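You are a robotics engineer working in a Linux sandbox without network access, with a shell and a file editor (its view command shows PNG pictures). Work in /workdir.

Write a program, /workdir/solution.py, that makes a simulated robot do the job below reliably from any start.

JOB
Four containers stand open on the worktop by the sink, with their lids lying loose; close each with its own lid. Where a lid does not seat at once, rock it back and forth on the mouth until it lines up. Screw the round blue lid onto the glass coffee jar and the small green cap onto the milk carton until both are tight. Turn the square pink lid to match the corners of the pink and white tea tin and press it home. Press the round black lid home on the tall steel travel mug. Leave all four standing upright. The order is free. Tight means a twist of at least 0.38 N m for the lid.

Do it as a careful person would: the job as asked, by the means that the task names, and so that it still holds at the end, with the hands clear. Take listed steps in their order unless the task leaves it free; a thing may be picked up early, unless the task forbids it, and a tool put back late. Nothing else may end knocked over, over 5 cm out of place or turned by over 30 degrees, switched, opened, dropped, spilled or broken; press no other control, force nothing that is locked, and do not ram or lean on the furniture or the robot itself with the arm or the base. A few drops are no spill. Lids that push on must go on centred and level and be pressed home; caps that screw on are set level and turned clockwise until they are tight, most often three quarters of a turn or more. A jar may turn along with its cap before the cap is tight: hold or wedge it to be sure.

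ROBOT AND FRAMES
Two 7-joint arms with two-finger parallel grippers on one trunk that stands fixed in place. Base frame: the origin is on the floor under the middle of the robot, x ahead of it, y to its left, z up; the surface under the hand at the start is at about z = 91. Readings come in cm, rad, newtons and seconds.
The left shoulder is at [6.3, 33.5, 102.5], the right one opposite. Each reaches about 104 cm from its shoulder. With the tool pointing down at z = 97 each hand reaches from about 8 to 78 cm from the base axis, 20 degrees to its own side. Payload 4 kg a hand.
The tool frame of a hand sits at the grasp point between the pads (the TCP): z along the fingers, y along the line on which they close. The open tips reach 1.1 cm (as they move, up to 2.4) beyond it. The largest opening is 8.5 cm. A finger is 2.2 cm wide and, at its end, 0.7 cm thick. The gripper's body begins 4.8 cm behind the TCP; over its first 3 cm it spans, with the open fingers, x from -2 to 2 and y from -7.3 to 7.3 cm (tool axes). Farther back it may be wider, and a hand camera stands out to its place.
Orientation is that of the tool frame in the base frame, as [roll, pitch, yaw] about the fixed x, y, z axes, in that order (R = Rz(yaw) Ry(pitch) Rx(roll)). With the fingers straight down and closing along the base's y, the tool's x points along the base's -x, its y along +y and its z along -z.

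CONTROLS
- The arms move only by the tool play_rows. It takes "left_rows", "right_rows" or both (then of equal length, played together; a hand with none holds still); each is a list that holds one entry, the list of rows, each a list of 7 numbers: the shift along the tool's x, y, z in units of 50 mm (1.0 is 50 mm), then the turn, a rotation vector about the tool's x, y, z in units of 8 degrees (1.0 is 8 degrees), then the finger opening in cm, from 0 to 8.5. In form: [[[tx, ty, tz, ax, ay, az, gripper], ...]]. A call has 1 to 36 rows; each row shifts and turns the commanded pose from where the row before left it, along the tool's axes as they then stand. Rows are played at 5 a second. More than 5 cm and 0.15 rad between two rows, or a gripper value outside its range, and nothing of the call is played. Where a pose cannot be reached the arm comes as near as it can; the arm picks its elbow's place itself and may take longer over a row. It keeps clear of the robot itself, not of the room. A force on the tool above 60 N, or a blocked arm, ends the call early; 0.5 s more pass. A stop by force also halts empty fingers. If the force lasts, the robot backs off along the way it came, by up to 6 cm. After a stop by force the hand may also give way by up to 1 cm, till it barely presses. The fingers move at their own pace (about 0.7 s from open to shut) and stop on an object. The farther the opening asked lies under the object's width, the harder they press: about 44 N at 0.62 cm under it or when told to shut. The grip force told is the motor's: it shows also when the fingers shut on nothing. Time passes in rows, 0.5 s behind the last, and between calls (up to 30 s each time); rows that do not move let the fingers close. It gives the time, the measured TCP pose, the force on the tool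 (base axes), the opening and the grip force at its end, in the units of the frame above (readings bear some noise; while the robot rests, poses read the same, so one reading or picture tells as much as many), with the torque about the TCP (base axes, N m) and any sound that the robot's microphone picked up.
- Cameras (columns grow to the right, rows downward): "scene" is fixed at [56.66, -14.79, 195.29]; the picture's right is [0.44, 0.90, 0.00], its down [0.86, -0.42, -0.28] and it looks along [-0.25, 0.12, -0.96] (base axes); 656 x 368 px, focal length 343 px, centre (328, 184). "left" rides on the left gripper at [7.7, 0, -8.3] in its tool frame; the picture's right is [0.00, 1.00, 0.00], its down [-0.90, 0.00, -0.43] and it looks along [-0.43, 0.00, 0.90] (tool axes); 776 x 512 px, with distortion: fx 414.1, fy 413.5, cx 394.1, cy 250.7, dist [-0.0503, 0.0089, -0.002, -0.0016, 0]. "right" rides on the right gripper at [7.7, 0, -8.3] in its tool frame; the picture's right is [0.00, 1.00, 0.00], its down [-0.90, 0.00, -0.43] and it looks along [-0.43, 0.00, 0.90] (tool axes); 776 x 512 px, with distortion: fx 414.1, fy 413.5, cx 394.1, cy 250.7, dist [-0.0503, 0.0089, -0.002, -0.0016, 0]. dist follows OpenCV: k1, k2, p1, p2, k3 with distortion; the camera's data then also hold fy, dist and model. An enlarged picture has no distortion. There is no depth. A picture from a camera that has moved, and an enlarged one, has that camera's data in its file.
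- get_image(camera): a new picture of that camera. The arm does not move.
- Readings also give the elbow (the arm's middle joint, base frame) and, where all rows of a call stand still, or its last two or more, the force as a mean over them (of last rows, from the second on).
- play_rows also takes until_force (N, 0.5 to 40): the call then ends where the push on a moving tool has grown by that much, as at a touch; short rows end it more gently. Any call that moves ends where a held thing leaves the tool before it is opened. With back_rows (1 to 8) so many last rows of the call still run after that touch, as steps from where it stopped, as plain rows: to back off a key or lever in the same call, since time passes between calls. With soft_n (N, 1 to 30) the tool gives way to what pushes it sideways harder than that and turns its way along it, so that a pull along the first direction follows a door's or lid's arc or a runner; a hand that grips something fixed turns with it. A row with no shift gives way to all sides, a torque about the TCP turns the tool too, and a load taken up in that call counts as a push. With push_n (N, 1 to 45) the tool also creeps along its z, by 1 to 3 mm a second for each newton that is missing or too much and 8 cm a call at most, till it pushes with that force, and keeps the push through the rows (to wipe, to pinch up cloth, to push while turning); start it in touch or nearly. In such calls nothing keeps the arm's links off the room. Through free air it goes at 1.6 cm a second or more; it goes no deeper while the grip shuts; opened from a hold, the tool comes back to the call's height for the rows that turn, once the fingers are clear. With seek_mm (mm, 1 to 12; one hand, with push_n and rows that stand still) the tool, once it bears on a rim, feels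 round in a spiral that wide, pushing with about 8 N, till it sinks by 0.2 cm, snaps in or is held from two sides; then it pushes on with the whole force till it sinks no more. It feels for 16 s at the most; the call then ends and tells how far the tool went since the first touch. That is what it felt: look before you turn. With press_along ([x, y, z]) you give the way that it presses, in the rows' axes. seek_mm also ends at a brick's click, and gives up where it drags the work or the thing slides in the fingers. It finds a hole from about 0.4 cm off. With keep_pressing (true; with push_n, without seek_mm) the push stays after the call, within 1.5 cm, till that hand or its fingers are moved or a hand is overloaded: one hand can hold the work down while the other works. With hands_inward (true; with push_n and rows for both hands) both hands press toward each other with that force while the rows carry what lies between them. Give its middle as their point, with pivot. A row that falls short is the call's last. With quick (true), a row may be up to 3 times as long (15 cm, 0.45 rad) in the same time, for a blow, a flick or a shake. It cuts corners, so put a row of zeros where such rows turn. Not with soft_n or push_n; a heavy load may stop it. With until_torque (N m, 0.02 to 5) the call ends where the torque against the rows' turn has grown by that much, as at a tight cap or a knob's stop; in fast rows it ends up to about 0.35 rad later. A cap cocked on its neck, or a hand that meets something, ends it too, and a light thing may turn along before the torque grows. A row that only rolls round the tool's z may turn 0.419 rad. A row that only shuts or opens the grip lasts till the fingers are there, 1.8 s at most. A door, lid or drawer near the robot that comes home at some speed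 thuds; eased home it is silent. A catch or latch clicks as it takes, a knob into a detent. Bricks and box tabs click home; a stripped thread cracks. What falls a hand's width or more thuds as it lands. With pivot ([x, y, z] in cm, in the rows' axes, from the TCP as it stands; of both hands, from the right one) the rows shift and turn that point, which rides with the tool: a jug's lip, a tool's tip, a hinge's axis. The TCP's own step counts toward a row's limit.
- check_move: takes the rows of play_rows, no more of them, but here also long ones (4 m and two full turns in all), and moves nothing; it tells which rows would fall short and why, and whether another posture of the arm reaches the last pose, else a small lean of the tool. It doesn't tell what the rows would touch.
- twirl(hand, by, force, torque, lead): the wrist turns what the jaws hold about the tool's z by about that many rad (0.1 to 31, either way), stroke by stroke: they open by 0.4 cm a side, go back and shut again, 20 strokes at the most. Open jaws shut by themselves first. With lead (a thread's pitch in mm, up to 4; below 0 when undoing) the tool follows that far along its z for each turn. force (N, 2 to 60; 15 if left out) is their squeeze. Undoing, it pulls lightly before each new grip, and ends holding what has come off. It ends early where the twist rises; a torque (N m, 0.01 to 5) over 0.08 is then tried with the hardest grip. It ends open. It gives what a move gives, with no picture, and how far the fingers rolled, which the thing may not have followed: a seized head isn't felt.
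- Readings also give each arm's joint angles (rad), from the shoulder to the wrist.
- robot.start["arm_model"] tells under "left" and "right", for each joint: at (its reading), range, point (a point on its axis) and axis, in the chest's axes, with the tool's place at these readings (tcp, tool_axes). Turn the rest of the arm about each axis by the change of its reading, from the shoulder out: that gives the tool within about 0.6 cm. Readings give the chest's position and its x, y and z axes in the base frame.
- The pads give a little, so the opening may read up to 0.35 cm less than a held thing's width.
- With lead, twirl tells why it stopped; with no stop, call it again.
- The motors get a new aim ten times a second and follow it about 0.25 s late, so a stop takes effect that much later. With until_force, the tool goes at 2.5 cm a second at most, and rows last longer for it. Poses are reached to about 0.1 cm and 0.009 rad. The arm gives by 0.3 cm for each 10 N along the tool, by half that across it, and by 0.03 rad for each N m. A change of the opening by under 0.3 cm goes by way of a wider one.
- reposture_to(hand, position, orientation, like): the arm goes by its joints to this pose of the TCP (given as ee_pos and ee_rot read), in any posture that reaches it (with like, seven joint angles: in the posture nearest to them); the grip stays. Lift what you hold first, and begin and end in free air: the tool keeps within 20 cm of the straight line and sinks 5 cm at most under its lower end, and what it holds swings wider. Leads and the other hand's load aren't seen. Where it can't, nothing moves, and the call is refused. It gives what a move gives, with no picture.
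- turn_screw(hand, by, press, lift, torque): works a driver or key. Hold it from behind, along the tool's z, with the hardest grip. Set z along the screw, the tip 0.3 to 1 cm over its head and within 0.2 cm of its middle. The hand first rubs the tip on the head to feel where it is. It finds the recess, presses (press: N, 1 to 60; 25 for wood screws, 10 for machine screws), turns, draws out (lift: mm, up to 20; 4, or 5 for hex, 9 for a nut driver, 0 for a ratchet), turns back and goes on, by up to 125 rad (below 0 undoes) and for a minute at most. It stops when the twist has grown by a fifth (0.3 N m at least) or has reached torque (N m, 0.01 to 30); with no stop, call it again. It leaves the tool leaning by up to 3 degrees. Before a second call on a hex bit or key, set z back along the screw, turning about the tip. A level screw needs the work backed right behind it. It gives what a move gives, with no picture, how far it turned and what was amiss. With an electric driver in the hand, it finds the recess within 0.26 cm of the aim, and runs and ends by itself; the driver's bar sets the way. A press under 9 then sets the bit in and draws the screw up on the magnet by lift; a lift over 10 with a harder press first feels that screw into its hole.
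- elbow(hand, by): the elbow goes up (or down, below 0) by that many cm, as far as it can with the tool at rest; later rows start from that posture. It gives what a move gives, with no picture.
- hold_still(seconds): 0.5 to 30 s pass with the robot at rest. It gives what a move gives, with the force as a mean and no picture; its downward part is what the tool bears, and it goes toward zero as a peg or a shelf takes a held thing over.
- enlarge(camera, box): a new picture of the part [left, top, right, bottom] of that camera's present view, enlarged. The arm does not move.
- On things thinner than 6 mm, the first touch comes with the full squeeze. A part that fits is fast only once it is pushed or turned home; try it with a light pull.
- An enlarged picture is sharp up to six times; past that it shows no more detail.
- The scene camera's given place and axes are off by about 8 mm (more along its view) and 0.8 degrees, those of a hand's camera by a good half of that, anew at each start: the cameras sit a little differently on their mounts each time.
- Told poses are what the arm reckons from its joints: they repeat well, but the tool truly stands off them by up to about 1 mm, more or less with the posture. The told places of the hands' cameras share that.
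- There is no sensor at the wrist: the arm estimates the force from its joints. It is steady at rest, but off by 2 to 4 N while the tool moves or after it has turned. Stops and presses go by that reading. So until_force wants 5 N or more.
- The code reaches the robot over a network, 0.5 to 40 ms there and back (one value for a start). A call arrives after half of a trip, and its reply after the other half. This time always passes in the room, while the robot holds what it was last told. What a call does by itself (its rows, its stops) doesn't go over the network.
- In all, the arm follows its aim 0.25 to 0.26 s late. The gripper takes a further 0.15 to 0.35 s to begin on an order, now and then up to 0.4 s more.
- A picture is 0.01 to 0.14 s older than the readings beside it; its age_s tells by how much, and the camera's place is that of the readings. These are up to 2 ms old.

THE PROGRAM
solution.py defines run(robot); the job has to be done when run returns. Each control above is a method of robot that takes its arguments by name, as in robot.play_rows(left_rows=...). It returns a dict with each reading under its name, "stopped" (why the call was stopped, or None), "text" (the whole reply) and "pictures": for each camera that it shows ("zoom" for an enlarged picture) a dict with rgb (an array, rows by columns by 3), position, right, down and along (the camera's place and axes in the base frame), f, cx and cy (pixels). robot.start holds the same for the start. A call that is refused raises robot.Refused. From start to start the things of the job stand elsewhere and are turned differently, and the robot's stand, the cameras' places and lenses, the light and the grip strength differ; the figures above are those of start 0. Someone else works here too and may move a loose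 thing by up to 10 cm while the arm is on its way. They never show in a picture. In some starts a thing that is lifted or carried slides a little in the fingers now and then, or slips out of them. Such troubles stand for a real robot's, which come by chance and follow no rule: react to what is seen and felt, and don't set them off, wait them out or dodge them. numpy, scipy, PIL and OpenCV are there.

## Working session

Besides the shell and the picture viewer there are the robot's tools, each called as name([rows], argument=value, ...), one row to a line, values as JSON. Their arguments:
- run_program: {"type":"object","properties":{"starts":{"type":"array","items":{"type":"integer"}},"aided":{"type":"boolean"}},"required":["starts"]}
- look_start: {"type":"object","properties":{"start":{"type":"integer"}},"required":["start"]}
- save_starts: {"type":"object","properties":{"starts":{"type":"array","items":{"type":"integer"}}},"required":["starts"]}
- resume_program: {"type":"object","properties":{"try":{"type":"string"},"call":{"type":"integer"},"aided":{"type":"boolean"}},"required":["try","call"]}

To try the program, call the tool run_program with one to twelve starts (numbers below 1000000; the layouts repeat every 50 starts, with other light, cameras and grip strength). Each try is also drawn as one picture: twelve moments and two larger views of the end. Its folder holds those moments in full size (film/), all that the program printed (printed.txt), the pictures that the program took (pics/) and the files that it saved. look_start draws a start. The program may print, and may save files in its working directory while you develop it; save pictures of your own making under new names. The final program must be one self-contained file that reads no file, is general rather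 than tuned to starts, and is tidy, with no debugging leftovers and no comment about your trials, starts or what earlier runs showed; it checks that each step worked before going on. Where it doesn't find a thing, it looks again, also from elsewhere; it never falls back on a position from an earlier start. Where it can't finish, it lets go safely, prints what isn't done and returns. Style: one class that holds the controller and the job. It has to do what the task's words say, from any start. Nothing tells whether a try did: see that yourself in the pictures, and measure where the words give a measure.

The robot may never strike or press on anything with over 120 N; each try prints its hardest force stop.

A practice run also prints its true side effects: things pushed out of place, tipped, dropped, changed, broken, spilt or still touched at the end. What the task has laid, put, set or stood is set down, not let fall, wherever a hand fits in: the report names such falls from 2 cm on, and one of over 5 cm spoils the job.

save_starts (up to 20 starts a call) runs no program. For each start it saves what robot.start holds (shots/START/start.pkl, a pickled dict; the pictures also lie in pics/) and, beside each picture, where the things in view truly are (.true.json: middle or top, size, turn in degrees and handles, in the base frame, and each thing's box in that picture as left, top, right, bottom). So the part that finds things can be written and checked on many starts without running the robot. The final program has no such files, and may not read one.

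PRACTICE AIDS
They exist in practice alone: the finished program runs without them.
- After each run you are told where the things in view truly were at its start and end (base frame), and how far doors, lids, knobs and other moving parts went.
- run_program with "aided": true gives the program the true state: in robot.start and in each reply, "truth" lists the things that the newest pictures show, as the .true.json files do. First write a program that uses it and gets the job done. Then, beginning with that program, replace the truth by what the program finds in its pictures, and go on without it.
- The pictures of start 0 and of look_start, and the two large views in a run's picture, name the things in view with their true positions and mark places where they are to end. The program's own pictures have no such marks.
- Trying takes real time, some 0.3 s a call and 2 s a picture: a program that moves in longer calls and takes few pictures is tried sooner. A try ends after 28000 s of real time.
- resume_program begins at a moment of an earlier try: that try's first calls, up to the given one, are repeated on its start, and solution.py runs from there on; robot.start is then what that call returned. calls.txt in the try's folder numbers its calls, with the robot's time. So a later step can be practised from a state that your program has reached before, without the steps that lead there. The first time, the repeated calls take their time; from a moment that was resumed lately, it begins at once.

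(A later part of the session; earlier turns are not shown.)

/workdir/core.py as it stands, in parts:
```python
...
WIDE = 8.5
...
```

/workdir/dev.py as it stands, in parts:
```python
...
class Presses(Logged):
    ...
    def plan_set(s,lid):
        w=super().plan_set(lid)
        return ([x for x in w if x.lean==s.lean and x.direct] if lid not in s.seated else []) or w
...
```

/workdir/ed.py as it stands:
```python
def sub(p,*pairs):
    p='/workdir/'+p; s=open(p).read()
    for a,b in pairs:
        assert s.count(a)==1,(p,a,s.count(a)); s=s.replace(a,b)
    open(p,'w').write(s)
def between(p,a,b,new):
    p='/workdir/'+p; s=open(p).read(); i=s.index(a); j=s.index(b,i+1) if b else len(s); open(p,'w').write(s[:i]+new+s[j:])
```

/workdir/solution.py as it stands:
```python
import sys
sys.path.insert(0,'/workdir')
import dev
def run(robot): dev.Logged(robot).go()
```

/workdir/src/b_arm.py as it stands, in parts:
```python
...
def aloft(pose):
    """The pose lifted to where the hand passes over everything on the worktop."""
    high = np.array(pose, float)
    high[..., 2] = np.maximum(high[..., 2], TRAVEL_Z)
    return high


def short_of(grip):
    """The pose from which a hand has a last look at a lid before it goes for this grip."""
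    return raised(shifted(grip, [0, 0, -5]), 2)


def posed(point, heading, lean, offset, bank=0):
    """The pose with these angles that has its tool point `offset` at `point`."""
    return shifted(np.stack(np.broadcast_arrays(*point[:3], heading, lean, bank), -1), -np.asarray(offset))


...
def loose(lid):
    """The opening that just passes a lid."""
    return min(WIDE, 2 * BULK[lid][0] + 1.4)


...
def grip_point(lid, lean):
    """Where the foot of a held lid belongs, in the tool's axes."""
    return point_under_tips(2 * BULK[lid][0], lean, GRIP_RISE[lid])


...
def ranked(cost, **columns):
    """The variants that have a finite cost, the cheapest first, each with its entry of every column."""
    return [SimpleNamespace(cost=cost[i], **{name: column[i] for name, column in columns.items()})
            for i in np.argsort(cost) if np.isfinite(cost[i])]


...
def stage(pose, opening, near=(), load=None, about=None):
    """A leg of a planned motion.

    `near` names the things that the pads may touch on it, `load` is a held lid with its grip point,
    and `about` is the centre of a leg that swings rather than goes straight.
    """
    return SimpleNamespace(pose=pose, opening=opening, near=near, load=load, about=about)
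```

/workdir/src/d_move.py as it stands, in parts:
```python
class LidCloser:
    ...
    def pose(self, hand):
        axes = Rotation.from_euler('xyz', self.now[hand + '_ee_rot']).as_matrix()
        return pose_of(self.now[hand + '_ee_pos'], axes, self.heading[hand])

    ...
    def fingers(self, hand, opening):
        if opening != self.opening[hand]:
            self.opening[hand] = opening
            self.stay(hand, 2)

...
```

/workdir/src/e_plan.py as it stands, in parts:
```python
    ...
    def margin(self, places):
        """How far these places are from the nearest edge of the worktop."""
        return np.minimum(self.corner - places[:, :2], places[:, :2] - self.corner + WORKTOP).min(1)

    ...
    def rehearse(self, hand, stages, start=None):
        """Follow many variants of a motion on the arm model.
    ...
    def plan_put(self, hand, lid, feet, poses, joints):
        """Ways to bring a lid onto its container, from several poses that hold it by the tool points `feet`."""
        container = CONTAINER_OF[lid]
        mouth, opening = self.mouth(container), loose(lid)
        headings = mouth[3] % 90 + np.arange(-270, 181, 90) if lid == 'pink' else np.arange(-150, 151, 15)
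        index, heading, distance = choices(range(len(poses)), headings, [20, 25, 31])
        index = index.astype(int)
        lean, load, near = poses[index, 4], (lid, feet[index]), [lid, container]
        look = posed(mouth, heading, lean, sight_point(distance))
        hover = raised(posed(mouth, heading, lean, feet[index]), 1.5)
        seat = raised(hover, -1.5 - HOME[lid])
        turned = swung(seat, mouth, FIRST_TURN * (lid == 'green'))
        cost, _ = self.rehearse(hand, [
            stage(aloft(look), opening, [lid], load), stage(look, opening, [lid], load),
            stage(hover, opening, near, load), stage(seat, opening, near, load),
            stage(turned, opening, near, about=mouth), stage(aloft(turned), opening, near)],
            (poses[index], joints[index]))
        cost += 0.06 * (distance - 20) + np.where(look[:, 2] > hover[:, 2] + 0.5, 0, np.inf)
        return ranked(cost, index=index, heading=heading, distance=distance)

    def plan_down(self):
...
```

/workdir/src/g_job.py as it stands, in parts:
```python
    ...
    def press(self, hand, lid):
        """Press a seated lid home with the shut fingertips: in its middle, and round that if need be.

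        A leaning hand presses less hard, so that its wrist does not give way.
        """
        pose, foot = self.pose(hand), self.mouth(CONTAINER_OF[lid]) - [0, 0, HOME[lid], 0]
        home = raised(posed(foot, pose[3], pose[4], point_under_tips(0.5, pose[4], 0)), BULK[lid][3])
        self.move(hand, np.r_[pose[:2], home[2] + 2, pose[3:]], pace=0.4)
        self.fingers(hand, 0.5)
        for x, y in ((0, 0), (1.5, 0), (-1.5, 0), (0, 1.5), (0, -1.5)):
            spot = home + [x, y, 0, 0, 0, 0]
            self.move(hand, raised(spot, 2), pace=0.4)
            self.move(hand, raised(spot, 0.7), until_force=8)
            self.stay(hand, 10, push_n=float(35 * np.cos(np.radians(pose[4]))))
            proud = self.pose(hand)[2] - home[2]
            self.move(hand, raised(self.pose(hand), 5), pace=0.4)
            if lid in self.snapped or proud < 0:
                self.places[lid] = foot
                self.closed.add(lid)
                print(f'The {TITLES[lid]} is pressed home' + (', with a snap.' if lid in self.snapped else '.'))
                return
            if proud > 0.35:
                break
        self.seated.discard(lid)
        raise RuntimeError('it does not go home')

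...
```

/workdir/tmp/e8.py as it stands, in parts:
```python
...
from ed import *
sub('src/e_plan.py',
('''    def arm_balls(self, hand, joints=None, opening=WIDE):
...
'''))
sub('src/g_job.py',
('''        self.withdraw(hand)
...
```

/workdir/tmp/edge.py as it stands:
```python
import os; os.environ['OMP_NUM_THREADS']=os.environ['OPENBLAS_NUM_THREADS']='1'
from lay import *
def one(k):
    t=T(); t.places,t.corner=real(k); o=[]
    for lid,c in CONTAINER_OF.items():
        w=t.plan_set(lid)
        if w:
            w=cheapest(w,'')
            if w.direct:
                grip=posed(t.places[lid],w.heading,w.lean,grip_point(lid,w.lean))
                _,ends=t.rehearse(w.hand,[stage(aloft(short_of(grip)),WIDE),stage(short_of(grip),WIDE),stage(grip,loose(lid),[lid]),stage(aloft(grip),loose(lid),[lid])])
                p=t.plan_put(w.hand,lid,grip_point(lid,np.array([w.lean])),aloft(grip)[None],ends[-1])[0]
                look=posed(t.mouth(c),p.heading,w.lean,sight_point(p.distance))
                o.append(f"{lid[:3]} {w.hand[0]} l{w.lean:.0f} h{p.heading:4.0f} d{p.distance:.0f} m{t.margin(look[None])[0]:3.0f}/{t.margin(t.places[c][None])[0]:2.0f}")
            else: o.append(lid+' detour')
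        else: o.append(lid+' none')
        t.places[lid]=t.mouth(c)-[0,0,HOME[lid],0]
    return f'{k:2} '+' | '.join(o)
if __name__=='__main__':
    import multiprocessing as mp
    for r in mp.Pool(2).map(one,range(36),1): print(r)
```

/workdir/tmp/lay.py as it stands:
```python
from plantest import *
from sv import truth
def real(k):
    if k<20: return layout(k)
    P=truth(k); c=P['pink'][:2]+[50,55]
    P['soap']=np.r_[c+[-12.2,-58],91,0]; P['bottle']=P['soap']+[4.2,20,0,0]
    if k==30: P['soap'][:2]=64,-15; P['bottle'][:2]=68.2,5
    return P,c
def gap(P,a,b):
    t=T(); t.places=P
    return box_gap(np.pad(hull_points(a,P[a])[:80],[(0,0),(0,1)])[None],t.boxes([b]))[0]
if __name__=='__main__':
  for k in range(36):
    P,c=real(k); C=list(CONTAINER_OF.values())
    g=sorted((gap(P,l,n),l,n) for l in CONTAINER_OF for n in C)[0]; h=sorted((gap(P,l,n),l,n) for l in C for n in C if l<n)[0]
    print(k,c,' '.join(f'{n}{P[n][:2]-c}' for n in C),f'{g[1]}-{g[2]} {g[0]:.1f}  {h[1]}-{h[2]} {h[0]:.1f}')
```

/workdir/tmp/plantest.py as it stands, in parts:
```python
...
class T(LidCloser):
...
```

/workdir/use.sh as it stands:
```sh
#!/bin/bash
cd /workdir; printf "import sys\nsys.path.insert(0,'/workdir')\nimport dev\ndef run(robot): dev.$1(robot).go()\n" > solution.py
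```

```bash
cd /workdir && python - <<'E'
from ed import *
sub('src/e_plan.py',
('''        """Ways to bring a lid onto its container, from several poses that hold it by the tool points `feet`."""
''','''        """Ways to bring a lid onto its container, from several poses that hold it by the tool points `feet`.

        Those are best that keep it well over the worktop.
        """
'''),
('''        return ranked(cost, index=index, heading=heading, distance=distance)
''','''        cost += 0.3 * np.clip(11 - self.margin(look), 0, 15)
        return ranked(cost, index=index, heading=heading, distance=distance)
'''))
sub('src/g_job.py',
('''        self.fingers(hand, 0.5)
        for x, y in ((0, 0), (1.5, 0), (-1.5, 0), (0, 1.5), (0, -1.5)):
            spot = home + [x, y, 0, 0, 0, 0]
''','''        for x, y in ((0, 0), (1.5, 0), (-1.5, 0), (0, 1.5), (0, -1.5)):
            spot = home + [x, y, 0, 0, 0, 0]
            self.fingers(hand, 0.5)
'''),
('''            proud = self.pose(hand)[2] - home[2]
''','''            proud, self.opening[hand] = self.pose(hand)[2] - home[2], 2.0
'''))
E
./build.sh; cd tmp && python edge.py > edge1.txt; cat edge1.txt
```

```text
1683 core.pymultiprocessing.pool.RemoteTraceback: 
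"""
Traceback (most recent call last):
  File "/workdir/tmp/edge.py", line 12, in one
    p=t.plan_put(w.hand,lid,grip_point(lid,np.array([w.lean])),aloft(grip)[None],ends[-1])[0]
      ~~~~~~~~~~~~~~~~~~~~~~~~~~~~~~~~~~~~~~~~~~~~~~~~~~~~~~~~~~~~~~~~~~~~~~~~~~~~~~~~~~~~^^^
IndexError: list index out of range
"""

The above exception was the direct cause of the following exception:

Traceback (most recent call last):
  File "/workdir/tmp/edge.py", line 21, in <module>
    for r in mp.Pool(2).map(one,range(36),1): print(r)
             ~~~~~~~~~~~~~~^^^^^^^^^^^^^^^^^
IndexError: list index out of range
```

```bash
cd /workdir/tmp && python - <<'E'
import re
s=open('edge.py').read()
s=s.replace("ends[-1])[0]\n","ends[-1])\n                if not p: o.append(f'{lid} LOST {w}'); continue\n                p=p[0]\n").replace("d{p.distance:.0f} ","d{p.distance:.0f} c{w.cost:.1f} ")
open('edge.py','w').write(s)
E
python edge.py > edge1.txt; cat edge1.txt | cut -c1-260
```

```text
 0 pin r l22 h  -4 d25 c4.9 m 12/12 | bla l l12 h -45 d20 c1.7 m 17/22 | blu r l12 h  60 d20 c1.4 m 17/21 | gre r l22 h  45 d20 c1.6 m 18/24
 1 pin r l22 h -22 d20 c5.4 m  8/ 4 | bla l l32 h  15 d20 c2.3 m 12/ 9 | blu r l22 h  60 d20 c1.4 m 12/20 | gre r l22 h  60 d20 c1.6 m 24/28
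 2 pin r l22 h  14 d20 c3.4 m 19/19 | bla l l22 h  45 d20 c1.9 m 11/ 5 | blu r l12 h  30 d20 c1.2 m 16/20 | gre l l22 h   0 d20 c1.7 m 24/24
 3 pin r l22 h -25 d20 c3.1 m 13/ 9 | bla l l22 h  15 d20 c1.5 m 11/ 9 | blu r l22 h  30 d20 c1.3 m 17/22 | gre l l32 h  15 d20 c2.0 m 26/21
 4 pin r l22 h -29 d20 c1.7 m 19/14 | bla l l12 h -15 d25 c2.1 m 14/16 | blu r l22 h  60 d20 c1.3 m 20/24 | gre l l12 h   0 d20 c1.3 m 13/13
 5 pin r l22 h  -2 d20 c5.7 m  7/ 6 | bla l l12 h -60 d20 c1.9 m 26/29 | blu l l22 h -60 d20 c1.6 m 19/21 | gre l l22 h -15 d20 c1.6 m 16/18
 6 pin r l22 h  22 d20 c6.1 m  1/ 5 | bla l l22 h -45 d20 c1.6 m 12/18 | blu r l22 h   0 d20 c1.4 m 17/17 | gre r l22 h  60 d20 c1.5 m 21/25
 7 pin r l12 h -18 d20 c2.6 m  7/ 5 | bla l l12 h -30 d20 c2.6 m 25/19 | blu r l22 h  60 d20 c1.3 m 14/21 | gre l l22 h -45 d20 c1.6 m 23/29
 8 pin r l22 h -51 d20 c2.9 m 20/13 | bla l l22 h -30 d20 c1.4 m 15/19 | blu r l22 h  30 d20 c1.3 m 16/23 | gre r l42 h  60 d20 c3.4 m 18/13
 9 pin r l12 h -69 d25 c3.9 m 11/ 4 | bla l l12 h  45 d20 c2.0 m 11/ 6 | blu r l12 h  45 d20 c1.4 m 25/30 | gre r l22 h  75 d20 c1.5 m 30/22
10 pin r l22 h -63 d20 c3.2 m 12/ 4 | bla l l22 h -45 d20 c1.3 m 20/26 | blu l l42 h -30 d20 c2.5 m 22/18 | gre r l22 h  45 d20 c1.7 m 16/23
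11 pin r l22 h -30 d20 c2.2 m 25/20 | bla l l22 h  30 d20 c1.7 m 12/ 7 | blu l l32 h -45 d20 c1.8 m 15/22 | gre r l32 h  75 d20 c2.2 m 19/22
12 pin r l12 h  49 d20 c2.3 m 13/19 | bla l l22 h -30 d20 c2.0 m 15/19 | blu r l12 h  30 d20 c1.3 m 14/18 | gre r l22 h  75 d20 c1.5 m 23/24
13 pin r l22 h -19 d20 c1.7 m 10/ 8 | bla l l12 h  45 d20 c1.7 m 11/ 6 | blu r l22 h  75 d20 c1.5 m 16/18 | gre l l32 h   0 d20 c3.5 m 25/27
14 pin r l32 h  -9 d20 c3.2 m 10/ 8 | bla l l12 h   0 d20 c1.7 m 12/12 | blu r l12 h  45 d20 c1.4 m 18/23 | gre l l22 h   0 d20 c1.8 m 28/19
15 pin r l32 h  -5 d20 c2.3 m 10/10 | bla l l12 h -60 d20 c1.6 m 13/19 | blu r l32 h  45 d20 c1.8 m 26/20 | gre l l22 h -15 d20 c1.5 m 17/26
16 pin r l22 h  46 d20 c6.4 m -0/ 6 | bla l l22 h -15 d20 c1.6 m 12/14 | blu r l22 h  30 d20 c1.4 m 18/22 | gre l l22 h   0 d20 c1.6 m 25/29
17 pin r l22 h -45 d20 c2.7 m 19/13 | bla l l12 h -45 d20 c1.4 m 20/25 | blu l l32 h -60 d20 c2.0 m 16/22 | gre l l32 h   0 d20 c2.0 m 29/19
18 pin r l0 h -83 d20 c2.7 m 13/ 8 | bla l l22 h   0 d20 c1.7 m 12/12 | blu l l32 h -30 d20 c1.7 m 20/25 | gre r l22 h  45 d20 c1.6 m 16/23
19 pin r l12 h -38 d20 c2.0 m 15/10 | bla l l22 h  30 d20 c1.7 m 11/ 6 | blu r l32 h  30 d20 c1.8 m 28/24 | gre l l32 h  30 d20 c2.4 m 11/ 6
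20 pin r l0 h -78 d20 c3.2 m 13/ 8 | bla l l22 h -45 d20 c1.3 m 21/27 | blu r l32 h  30 d20 c2.0 m 27/21 | gre l l32 h  15 d20 c2.2 m 23/17
21 pin r l22 h   2 d20 c3.4 m  7/ 7 | bla l l22 h -30 d20 c1.7 m 17/21 | blu l l22 h -30 d20 c1.4 m 15/23 | gre r l22 h  45 d20 c2.0 m 15/21
22 pin r l12 h -68 d20 c2.7 m 14/ 7 | bla l l12 h -15 d20 c2.1 m 12/14 | blu r l22 h  60 d20 c1.4 m 24/30 | gre l l22 h  30 d20 c1.7 m 11/ 6
23 pin r l12 h  -8 d20 c1.5 m 18/17 | bla l l12 h  30 d20 c2.4 m 11/ 8 | blu l l22 h -15 d20 c1.6 m 18/21 | gre l l22 h  15 d20 c1.6 m 17/15
24 pin r l12 h   3 d20 c2.7 m 11/12 | bla l l42 h -15 d20 c2.5 m 11/12 | blu l l32 h -30 d20 c2.6 m 21/24 | gre l l22 h -15 d20 c1.6 m 13/22
25 pin r l22 h  47 d25 c2.0 m 25/31 | bla l l42 h -15 d20 c2.4 m 13/16 | blu r l22 h  30 d20 c1.2 m 13/17 | gre r l42 h 105 d20 c2.5 m 11/ 8
26 pin r l12 h  -1 d20 c2.0 m 10/10 | bla l l12 h -30 d20 c1.5 m 15/19 | blu r l22 h  45 d20 c1.3 m 16/22 | gre l l22 h -15 d20 c2.0 m 14/22
27 pin r l12 h  34 d20 c3.1 m 15/19 | bla l l12 h   0 d20 c4.4 m 12/12 | blu r l12 h  60 d20 c1.3 m 15/21 | gre r l22 h  60 d20 c1.4 m 21/25
28 pin r l12 h -39 d20 c2.3 m 17/13 | bla l l12 h  15 d20 c1.6 m 11/10 | blu r l22 h   0 d20 c1.6 m 18/18 | gre r l32 h  90 d20 c2.6 m 19/19
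29 pin r l12 h -31 d20 c1.7 m 18/15 | bla l l12 h -60 d20 c1.8 m 11/17 | blu l l22 h -30 d25 c2.7 m 26/25 | gre l l22 h   0 d20 c1.4 m 17/26
30 pin r l22 h  42 d20 c6.6 m  5/11 | bla l l12 h  45 d20 c2.1 m 12/ 7 | blu l l22 h -45 d20 c1.6 m 13/19 | green none
31 pin r l12 h -35 d20 c2.1 m 10/ 6 | bla l l22 h -30 d20 c1.6 m 16/20 | blu r l12 h  60 d20 c1.3 m 18/21 | gre r l32 h  45 d20 c2.0 m 21/22
32 pin r l22 h  52 d20 c2.7 m 23/26 | bla l l32 h -15 d31 c3.1 m 12/16 | blu r l12 h -15 d20 c1.2 m 12/10 | gre l l22 h   0 d20 c1.5 m 19/19
33 pin r l22 h   9 d25 c2.4 m 22/23 | bla l l12 h  30 d20 c1.6 m 12/ 8 | blu r l12 h  45 d20 c1.4 m 18/23 | gre l l22 h   0 d20 c1.6 m 18/18
34 pin r l12 h -14 d20 c1.5 m 15/13 | bla l l22 h  30 d20 c2.0 m 10/ 5 | blu r l32 h  45 d20 c2.0 m 29/22 | gre r l42 h  75 d20 c6.3 m 15/18
35 pink LOST namespace(cost=np.float64(2.801936336094915), hand='left', heading=np.float64(-90.0), lean=np.float64(32.0), direct=np.True_) | bla l l12 h -15 d20 c1.8 m 12/14 | blu r l22 h  45 d20 c1.4 m 14/20 | gre l l22 h   0 d20 c1.8 m 28/19
```

```bash
cd /workdir && cat dev.py | cut -c1-220; cd tmp; cat > e35.py <<'E'
from lay import *
t=T(); t.places,t.corner=real(35); lid='pink'
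print({k:v.round(1) for k,v in t.places.items()},t.corner)
for w in sorted(t.plan_set(lid),key=lambda w:w.cost):
    grip=posed(t.places[lid],w.heading,w.lean,grip_point(lid,w.lean))
    c,ends=t.rehearse(w.hand,[stage(aloft(short_of(grip)),WIDE),stage(short_of(grip),WIDE),stage(grip,loose(lid),[lid]),stage(aloft(grip),loose(lid),[lid])])
    p=t.plan_put(w.hand,lid,grip_point(lid,np.array([w.lean])),aloft(grip)[None],ends[-1])
    print(w,c,[(q.heading,q.distance,round(q.cost,1)) for q in p][:4])
E
python e35.py | sed 's/np.float64//g'
```

```text
"""Development wrapper: logs every call, keeps pictures with the truth."""
import sys,pickle,time,traceback,inspect
from core import *
from lib import things as _things
np.set_printoptions(precision=2,suppress=True,linewidth=200)
def things(truth):
    T=_things(truth)
    for t in truth:
        if t['name']=='washing-up liquid': T['soap']=t
        if t['name']=='water bottle': T['bottle']=t
    return T
def where(): return '/'.join(f.function for f in inspect.stack(0)[::-1] if f.filename.endswith('core.py') and f.function not in('run','play','stay'))
class Spy:
    def __init__(s,r):
        s.r=r; s.start=r.start; s.T=things(r.start.get('truth',[])); s.n=0; s.fresh=set(s.T); s.hand='left'
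    def __getattr__(s,name):
        f=getattr(s.r,name)
        if name=='Refused': return f
        def g(**k):
            L=f(**k); s.n+=1
            T=things(L.get('truth') or []); ch=''
            for n,t in T.items():
                o=s.T.get(n)
                if not o or np.abs(np.subtract(o['centre'],t['centre'])).max()>.05 or abs(o['yaw']-t['yaw'])>0.5 or o['tilt']!=t['tilt']: ch+=f" {n}{t['centre']}y{t['yaw']:.0f}t{t['tilt']}z{t['foot_top_z'][0]}"
            s.T.update(T); s.fresh=set(T)
            if name=='play_rows': s.hand='left' if 'left_rows' in k else 'right'
            s.hand=h=k.get('hand',s.hand)
            if name=='reposture_to': print('JOINTS',L[h+'_joint angles'])
            if h+'_ee_pos' in L:
                ex=[l[:170].replace('the commanded pose is now the measured one','') for l in L['text'].split('\n') if not l.startswith(('left_','right_','chest','time','truth','left joints','right joints','head pan'))]
                p=pose_of(L[h+'_ee_pos'],Rotation.from_euler('xyz',L[h+'_ee_rot']).as_matrix(),0)
                print(s.n,L['time'],where(),h[0],p,'F',L[h+'_force'],'T',L[h+'_wrist_torque'],'w',L[h+'_gripper_width'],ch,ex or '')
            else: print(s.n,name,where(),ch)
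            return L
        return g
def place_of(n,t): return np.array([*t['centre'][:2],91. if t['foot_top_z'][0]<91.06 else (sum(t['foot_top_z'])+t['centre'][2])/3-BULK[n][3]/2,t['yaw']])
class Logged(LidCloser):
    def __init__(s,robot):
        verbose(); sys.stdout=open('log.txt','w',buffering=1); s.file=open('shots.pkl','wb'); super().__init__(Spy(robot))
    def shoot(s,hand):
        shot=super().shoot(hand)
        pickle.dump(dict(n=s.robot.n,cam=hand,tag=where(),shot=shot,T=dict(s.robot.T),fresh=s.robot.fresh,load=s.load and dict(vars(s.load)),places={k:v.copy() for k,v in s.places.items()},now={k:v for k,v in s.now.items
        return shot
    def plan_tighten(s,lid):
        w=super().plan_tighten(lid)
        if w: print('PLAN',w[0].hand,w[0].hold,w[0].turn.heading,w[0].turn.lean,w[0].turn.swing,'spin',w[0].spin,round(w[0].cost,1))
        return w
    def note(s,n,place):
        super().note(n,place)
        if n in s.robot.T:
            e=place-place_of(n,s.robot.T[n]); e[3]=wrapped(e[3],PERIOD.get(n,1e-6)); w=where().split('/')[-1]
            if w!='search' or abs(e[:3]).max()>0.7: print('NOTE',w,n,place,'err',e)
    def measure_load(s,view):
        super().measure_load(view)
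        p=s.pose(s.load.hand); f=(place_of(s.load.lid,s.robot.T[s.load.lid])[:3]-p[:3])@tool_axes(p)
        if 'survey' not in where(): print('LOAD',s.load.lid,s.load.foot,'err',s.load.foot-f)
    def depth(s):
        d=super().depth(); print('DEPTH',s.load.lid,round(d,2)); return d
    def twist(s,h,c):
        t=super().twist(h,c); print('TWIST',round(t,2),{k:round(v) for k,v in s.turned.items()}); return t
    def go(s):
        t=time.time()
        try: s.run()
        except Exception: traceback.print_exc(file=sys.stdout); print('EXC',sys.exc_info()[1],file=sys.__stdout__)
        T=s.robot.T
        print('END closed',s.closed,'real',round(time.time()-t),'robot',s.now['time'],{n:T[n]['foot_top_z'][0] for n in CONTAINER_OF if n in T})
import core
_fp=core.fit_place
def fp(v,n,p,*a,**k):
    r=_fp(v,n,p,*a,**k); print('HELD' if k else 'FIT',n,round(r[1],2),r[0]); return r
def verbose(): core.fit_place=fp
class Flip(Logged):
    def run(s):
        for hand, side in SIDES.items():
            s.move(hand, np.array([32, 36 * side, 122, 0.55 * s.heading[hand], 0, 0])); s.withdraw(hand)
        s.regroup()
        for lid in ('blue','green','black','pink'):
            try:
                s.pick(lid); s.turn_over()
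                for k in range(2):
                    s.variety=3*k; w=s.plan_set(lid)[0]; s.variety=0
                    s.locate(s.reach_for(w.hand,lid,w.heading,w.lean),lid); s.withdraw(w.hand)
            except RuntimeError as e: print('Trouble',lid,e); s.regroup()
        s.regroup()
class Rock(Logged):
    def run(s):
        for hand, side in SIDES.items():
            s.move(hand, np.array([32, 36 * side, 122, 0.55 * s.heading[hand], 0, 0])); s.withdraw(hand)
        s.regroup()
        for lid in CONTAINER_OF:
            try:
                s.pick(lid); hand=s.load.hand; s.put(); s.withdraw(hand); s.snapped=False
            except RuntimeError as e: print('Trouble',lid,e); s.regroup()
    def seat(s,mouth,side):
        hand,lid=s.load.hand,s.load.lid; c=CONTAINER_OF[lid]; T=s.robot.T
        for k,(d,a) in enumerate(((.25,0),(.25,180),(.25,90),(.25,270),(.25,45),(.12,0),(.12,180))):
            m=mouth.copy(); m[:2]=np.add(T[c]['centre'][:2],level_axes(m[3]+a)[:2,0]*d)
            if lid=='pink': m[3]+=wrapped(T[c]['yaw']-m[3],90)
            level=s.holding_at(m); c0=np.array(T[c]['centre'][:2])
            s.move(hand,raised(level,1.5),pace=.3); s.settle(hand,raised(level,.4)); e=np.subtract(T[lid]['centre'][:2],c0); o=''
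            s.move(hand,raised(level,-.35),pace=.05)
            st=lambda:f" | F{s.now[hand+'_force'][2]} d{LidCloser.depth(s):.2f} t{T[lid]['tilt']}"
            o+=st()
            if s.caught(): s.rock(level,45); o+=' ROCK'+st()
            if not s.caught() and SEATED[lid]>1: s.move(hand,raised(level,-SEATED[lid]+.05),pace=.04,until_force=8); o+=st()
            print('RES',lid,a,'off',e@level_axes(m[3])[:2,:2],o,'moved',T[c]['centre'][:2]-c0,T[c]['tilt'])
            if s.snapped: s.snapped=False; return True
            s.move(hand,raised(s.pose(hand),2.5),pace=.1)
        mouth[:2]=T[c]['centre'][:2]+level_axes(mouth[3])[:2,0]*.25
        if lid=='pink': mouth[3]+=wrapped(T[c]['yaw']-mouth[3],90)
        print('RES final',super().seat(mouth,side),T[lid]['tilt'],T[lid]['foot_top_z'][0]); s.snapped=False; return True
class Stand(Logged):
    def stand(s,lid,turn):
        w=[w for w in sorted(s.plan_set(lid),key=lambda w:w.cost) if w.lean==52 and w.hand==('left' if lid=='black' else 'right')][0]; h=w.hand; p=s.places[lid].copy(); s.pick(lid,w)
        mid=s.load.foot+s.load.axes[:,2]*BULK[lid][3]/2
        hd=np.arange(-180,181,15.); g=posed(p+[0,0,BULK[lid][0],0],hd,-38,mid)
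        c,_=s.rehearse(h,[stage(aloft(g),WIDE),stage(raised(g,1),WIDE)]); g=g[np.argmin(c+abs(wrapped(hd-turn,180))/20)]; print('STAND',lid,g,c.min()); assert c.min()<99
        s.move(h,aloft(g)); s.move(h,raised(g,1),pace=.5); s.move(h,raised(g,-.4),pace=.04,until_force=5); s.load=None; s.places[lid]=p+[0,0,5,0]; s.fingers(h,loose(lid)); s.move(h,shifted(s.pose(h),[0,0,-8]),pace=.3); s
    def run(s):
        for hand, side in SIDES.items():
            s.move(hand, np.array([32, 36 * side, 122, 0.55 * s.heading[hand], 0, 0])); s.withdraw(hand)
        s.regroup(); rng=np.random.default_rng(int(abs(s.places['jar'][0])*10))
        for lid in CONTAINER_OF:
            try: s.stand(lid,rng.uniform(0,180))
            except (RuntimeError,IndexError,AssertionError) as e: print('Trouble',lid,e); s.regroup()
        s.regroup(); s.after()
    def after(s):
        for lid in CONTAINER_OF:
            if lid in s.standing:
                try: print('TIP',lid,s.places[lid]); s.tip_over(lid); s.clear()
                except RuntimeError as e: print('Trouble',lid,e); s.clear()
        s.regroup(); print('TIP end',s.standing)
        s.job()
    def locate(s,v,n):
        super().locate(v,n)
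        if s.load: s.places[n][:2]+=level_axes(s.pose(s.load.hand)[3]+{'pink':0,'black':100,'blue':180,'green':250}[s.load.lid])[:2,0]*.27

class Moved(Logged):
    """Pretends that things were elsewhere at the last survey."""
    def shift(s,names):
        for _ in range(200):
            d=s.rng.uniform(2,10)*level_axes(s.rng.uniform(0,360))[:2,0]; p=s.places[names[0]][:2]+d
            if min(np.linalg.norm(q[:2]-p) for n,q in s.places.items() if n not in names)>9.5 and (p<s.corner-6).all() and (p>s.corner-WORKTOP+8).all():
                for n in names: s.places[n][:2]=p
                print('SHIFT',names,d); return
    def close(s,lid):
        if not hasattr(s,'did'): s.did=[]; s.rng=np.random.default_rng(int(abs(s.places['jar'][0])*10))
        s.did.append(lid)
        if s.did.count(lid)==1: s.shift([lid] if s.rng.random()<.5 else [CONTAINER_OF[lid]])
        super().close(lid)
    def tighten(s,lid):
        if 'T'+lid not in s.did: s.did.append('T'+lid); s.shift([CONTAINER_OF[lid],lid])
        super().tighten(lid)
class Askew(Logged):
    """Pretends once that each screw lid went on askew."""
    def screw(s,hand,lid,swing):
        s.did=getattr(s,'did',[])
        if lid in s.did: return super().screw(hand,lid,swing)
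        s.did.append(lid); return s.stroke(hand,lid,s.pose(hand),swing)
def Mixed(robot):
    x,y=things(robot.start['truth'])['jar']['centre'][:2]
    for l in open('/workdir/tmp/mixed.txt'):
        a,b,c=l.split()
        if abs(float(a)-x)+abs(float(b)-y)<0.25: return globals()[c](robot)
    return Logged(robot)

class Hemmed(Logged):
    def plan_tighten(s,lid):
        c=CONTAINER_OF[lid]; s.first=getattr(s,'first',{}); p=s.first.setdefault(c,s.places[c].copy())
        return [] if np.linalg.norm((p-s.places[c])[:2])<2 else super().plan_tighten(lid)

class JarTurn(Logged):
    def run(s):
        s.unfold(); s.regroup(); s.places['blue']=s.mouth('jar')-[0,0,HOME['blue'],0]
        w=cheapest([w for h in SIDES for w in s.plan_turn(h,'blue') if w.swing>70],''); p=s.grip_pose('blue',w.heading,w.lean)
        s.locate(s.reach_for(w.hand,'blue',w.heading,w.lean),'jar'); s.places['blue'][:2]=s.places['jar'][:2]; p=s.grip_pose('blue',w.heading,w.lean)
        s.settle(w.hand,p); s.fingers(w.hand,5); s.swing(w.hand,s.places['jar'],70,pace=.5); s.withdraw(w.hand)

class Black(Logged):
    def job(s):
        s.regroup()
        try: s.close('black')
        except RuntimeError as e: print('Trouble',e); s.robot.get_image(camera='scene'); s.robot.get_image(camera='left')

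class Presses(Logged):
    """Only the push-on lids, at a forced lean; optionally the first press is cut off."""
    lean=None; cut=False
    def plan_set(s,lid):
        w=super().plan_set(lid)
        return ([x for x in w if x.lean==s.lean and x.direct] if lid not in s.seated else []) or w
    def press(s,hand,lid):
        s.did=getattr(s,'did',[])
        if s.cut and lid not in s.did: s.did.append(lid); raise RuntimeError('pretend')
        super().press(hand,lid)
    def done(s,lid): return lid in TIGHT or super().done(lid)
class P52(Presses): lean=52
class P42(Presses): lean=42
class PCut(Presses): cut=True
class Cocked(Presses):
    """Lets go of each push-on lid once while it is cocked or lies on the rim."""
    def seat(s,mouth,side):
        s.bad=getattr(s,'bad',[]); lid,hand=s.load.lid,s.load.hand
        if lid in s.bad: return super().seat(mouth,side)
        s.bad.append(lid); m=mouth+np.r_[level_axes(mouth[3]+s.side)[:,0]*s.off,0]
        s.feel_to(hand,raised(s.holding_at(m),1.5)); s.settle(hand,raised(s.holding_at(m),.4)); s.sink(m); s.stay(hand,8,push_n=12); return True
class CA(Cocked): side=180; off=.4; lean=42
class CB(Cocked): side=0; off=.4
class CC(Cocked): side=90; off=.5
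class Check(Logged):
    """After a finished try: true lid heights, and how much farther the screw lids can be turned."""
    crank=False
    def run(s):
        s.heading=dict.fromkeys(SIDES,0.); s.survey(False); T=s.robot.T
        out=lambda *a: print(*a,file=sys.__stdout__)
        out({n:(T[n]['foot_top_z'][0],T[n]['tilt'],round(float(np.linalg.norm(np.subtract(T[n]['centre'],T[c]['centre'])[:2])),1),T[c]['tilt']) for n,c in CONTAINER_OF.items()})
        rel=lambda l:T[l]['yaw']-T[CONTAINER_OF[l]]['yaw']
        for lid in TIGHT:
            s.turned[lid]=400; a=rel(lid); s.tighten(lid); s.clear(); out(lid,'turned on by',wrapped(a-rel(lid)))
    def identify(s,views):
        for n in BULK:
            if n in s.robot.T: s.places[n]=place_of(n,s.robot.T[n])
        s.places['soap'][3]=0; s.seated=set(CONTAINER_OF)
        for l,c in CONTAINER_OF.items(): s.places[l]=s.mouth(c)-[0,0,HOME[l],0]
        return True
class Crank(Check):
    def screw(s,hand,lid,swing):
        for k in range(8): s.swing(hand,s.places[lid],2.5,pace=.3); print(lid,round(s.twist(hand,s.places[lid]),2),end=' ',file=sys.__stdout__)
        s.fingers(hand,loose(lid)); return 0

class Drag(Logged):
    def job(s):
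        s.regroup(); s.random=np.random.default_rng(int(abs(s.places['jar'][0])*10))
        for lid in CONTAINER_OF:
            s.variety=25
            try: s.drag(lid)
            except RuntimeError as e: print('Trouble',lid,e)
            s.variety=0; s.regroup()
    def plan_drag(s,lid):
        w=super().plan_drag(lid)
        if w: x=cheapest(w,''); print('DRAG',lid,x.hand,x.start,s.places[lid],'->',x.place)
        return w
class Hide(Drag):
    """Drags lids to where they cannot be picked, then gets them out again."""
    hiding=False
    def free_steps(s,name,reach,riding=None):
        if not s.hiding: return super().free_steps(name,reach,riding)
        steps=choices(np.arange(-4,31,1.),np.arange(-20,21,1.),[0],[0]).T; hull=np.pad(hull_points(name,s.places[name])[:80:2],[(0,0),(0,1)]); P=s.places
        gaps=np.array([box_gap(hull+part*steps[:,None],s.boxes(set(P)-{name})) for part in np.linspace(0,1,15)]); out=[]
        for w in ranked(np.where((gaps.min(0)>.4)&(gaps[-1]<1.5),s.random.random(len(steps)),np.inf),step=steps)[:25]:
            s.places={**P,name:P[name]+w.step}
            if not s.plan_set(name): out.append(w)
        s.places=P; return out
    def handiest(s,lid,ways,a): return ways if s.hiding else super().handiest(lid,ways,a)
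    def job(s):
        s.regroup()
        for lid in('green','blue','black','pink'):
            s.hiding=True
            try: s.drag(lid)
            except RuntimeError as e: print('Trouble hiding',lid,e); s.clear(); continue
            finally: s.hiding=False
            s.handled.add(lid); s.regroup()
            for k in range(3):
                if s.plan_set(lid): print('END free',lid,k); break
                try: s.close(lid)
                except RuntimeError as e: print('Trouble',lid,e)
                s.regroup()
{'jar': array([ 54.5, -14. ,  91. ,   0. ]), 'tin': array([ 41.5, -29.1,  91. ,  23. ]), 'carton': array([  61.2,    4.4,   91. , -133. ]), 'mug': array([59.3, 18.1, 91. ,  0. ]), 'blue': array([28., -9., 91.,  0.]), 'pink': array([ 30., -23.,  91.,   0.]), 'green': array([28.,  5., 91.,  0.]), 'black': array([28., 21., 91.,  0.]), 'soap': array([ 67.8, -26. ,  91. ,   0. ]), 'bottle': array([72., -6., 91.,  0.])} [80. 32.]
namespace(cost=(2.801936336094915), hand='left', heading=(-90.0), lean=(32.0), direct=np.True_) [inf] []
namespace(cost=(2.9692552714731537), hand='right', heading=(180.0), lean=(0.0), direct=np.True_) [1.61] [((-67.0), (20.0), (1.4)), ((-67.0), (25.0), (1.8)), ((-157.0), (20.0), (2.8)), ((23.0), (20.0), (3.2))]
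namespace(cost=(3.3108275468215456), hand='right', heading=(0.0), lean=(12.0), direct=np.True_) [2.03] [((-67.0), (20.0), (1.1)), ((-67.0), (25.0), (1.4)), ((-67.0), (31.0), (2.6)), ((23.0), (20.0), (3.1))]
namespace(cost=(6.592047339717151), hand='right', heading=(0.0), lean=(22.0), direct=np.True_) [2.89] [((23.0), (20.0), (3.4)), ((23.0), (25.0), (3.8)), ((23.0), (31.0), (4.4))]
```

```bash
cd /workdir && ./use.sh Presses
```

```text
(no output)
```

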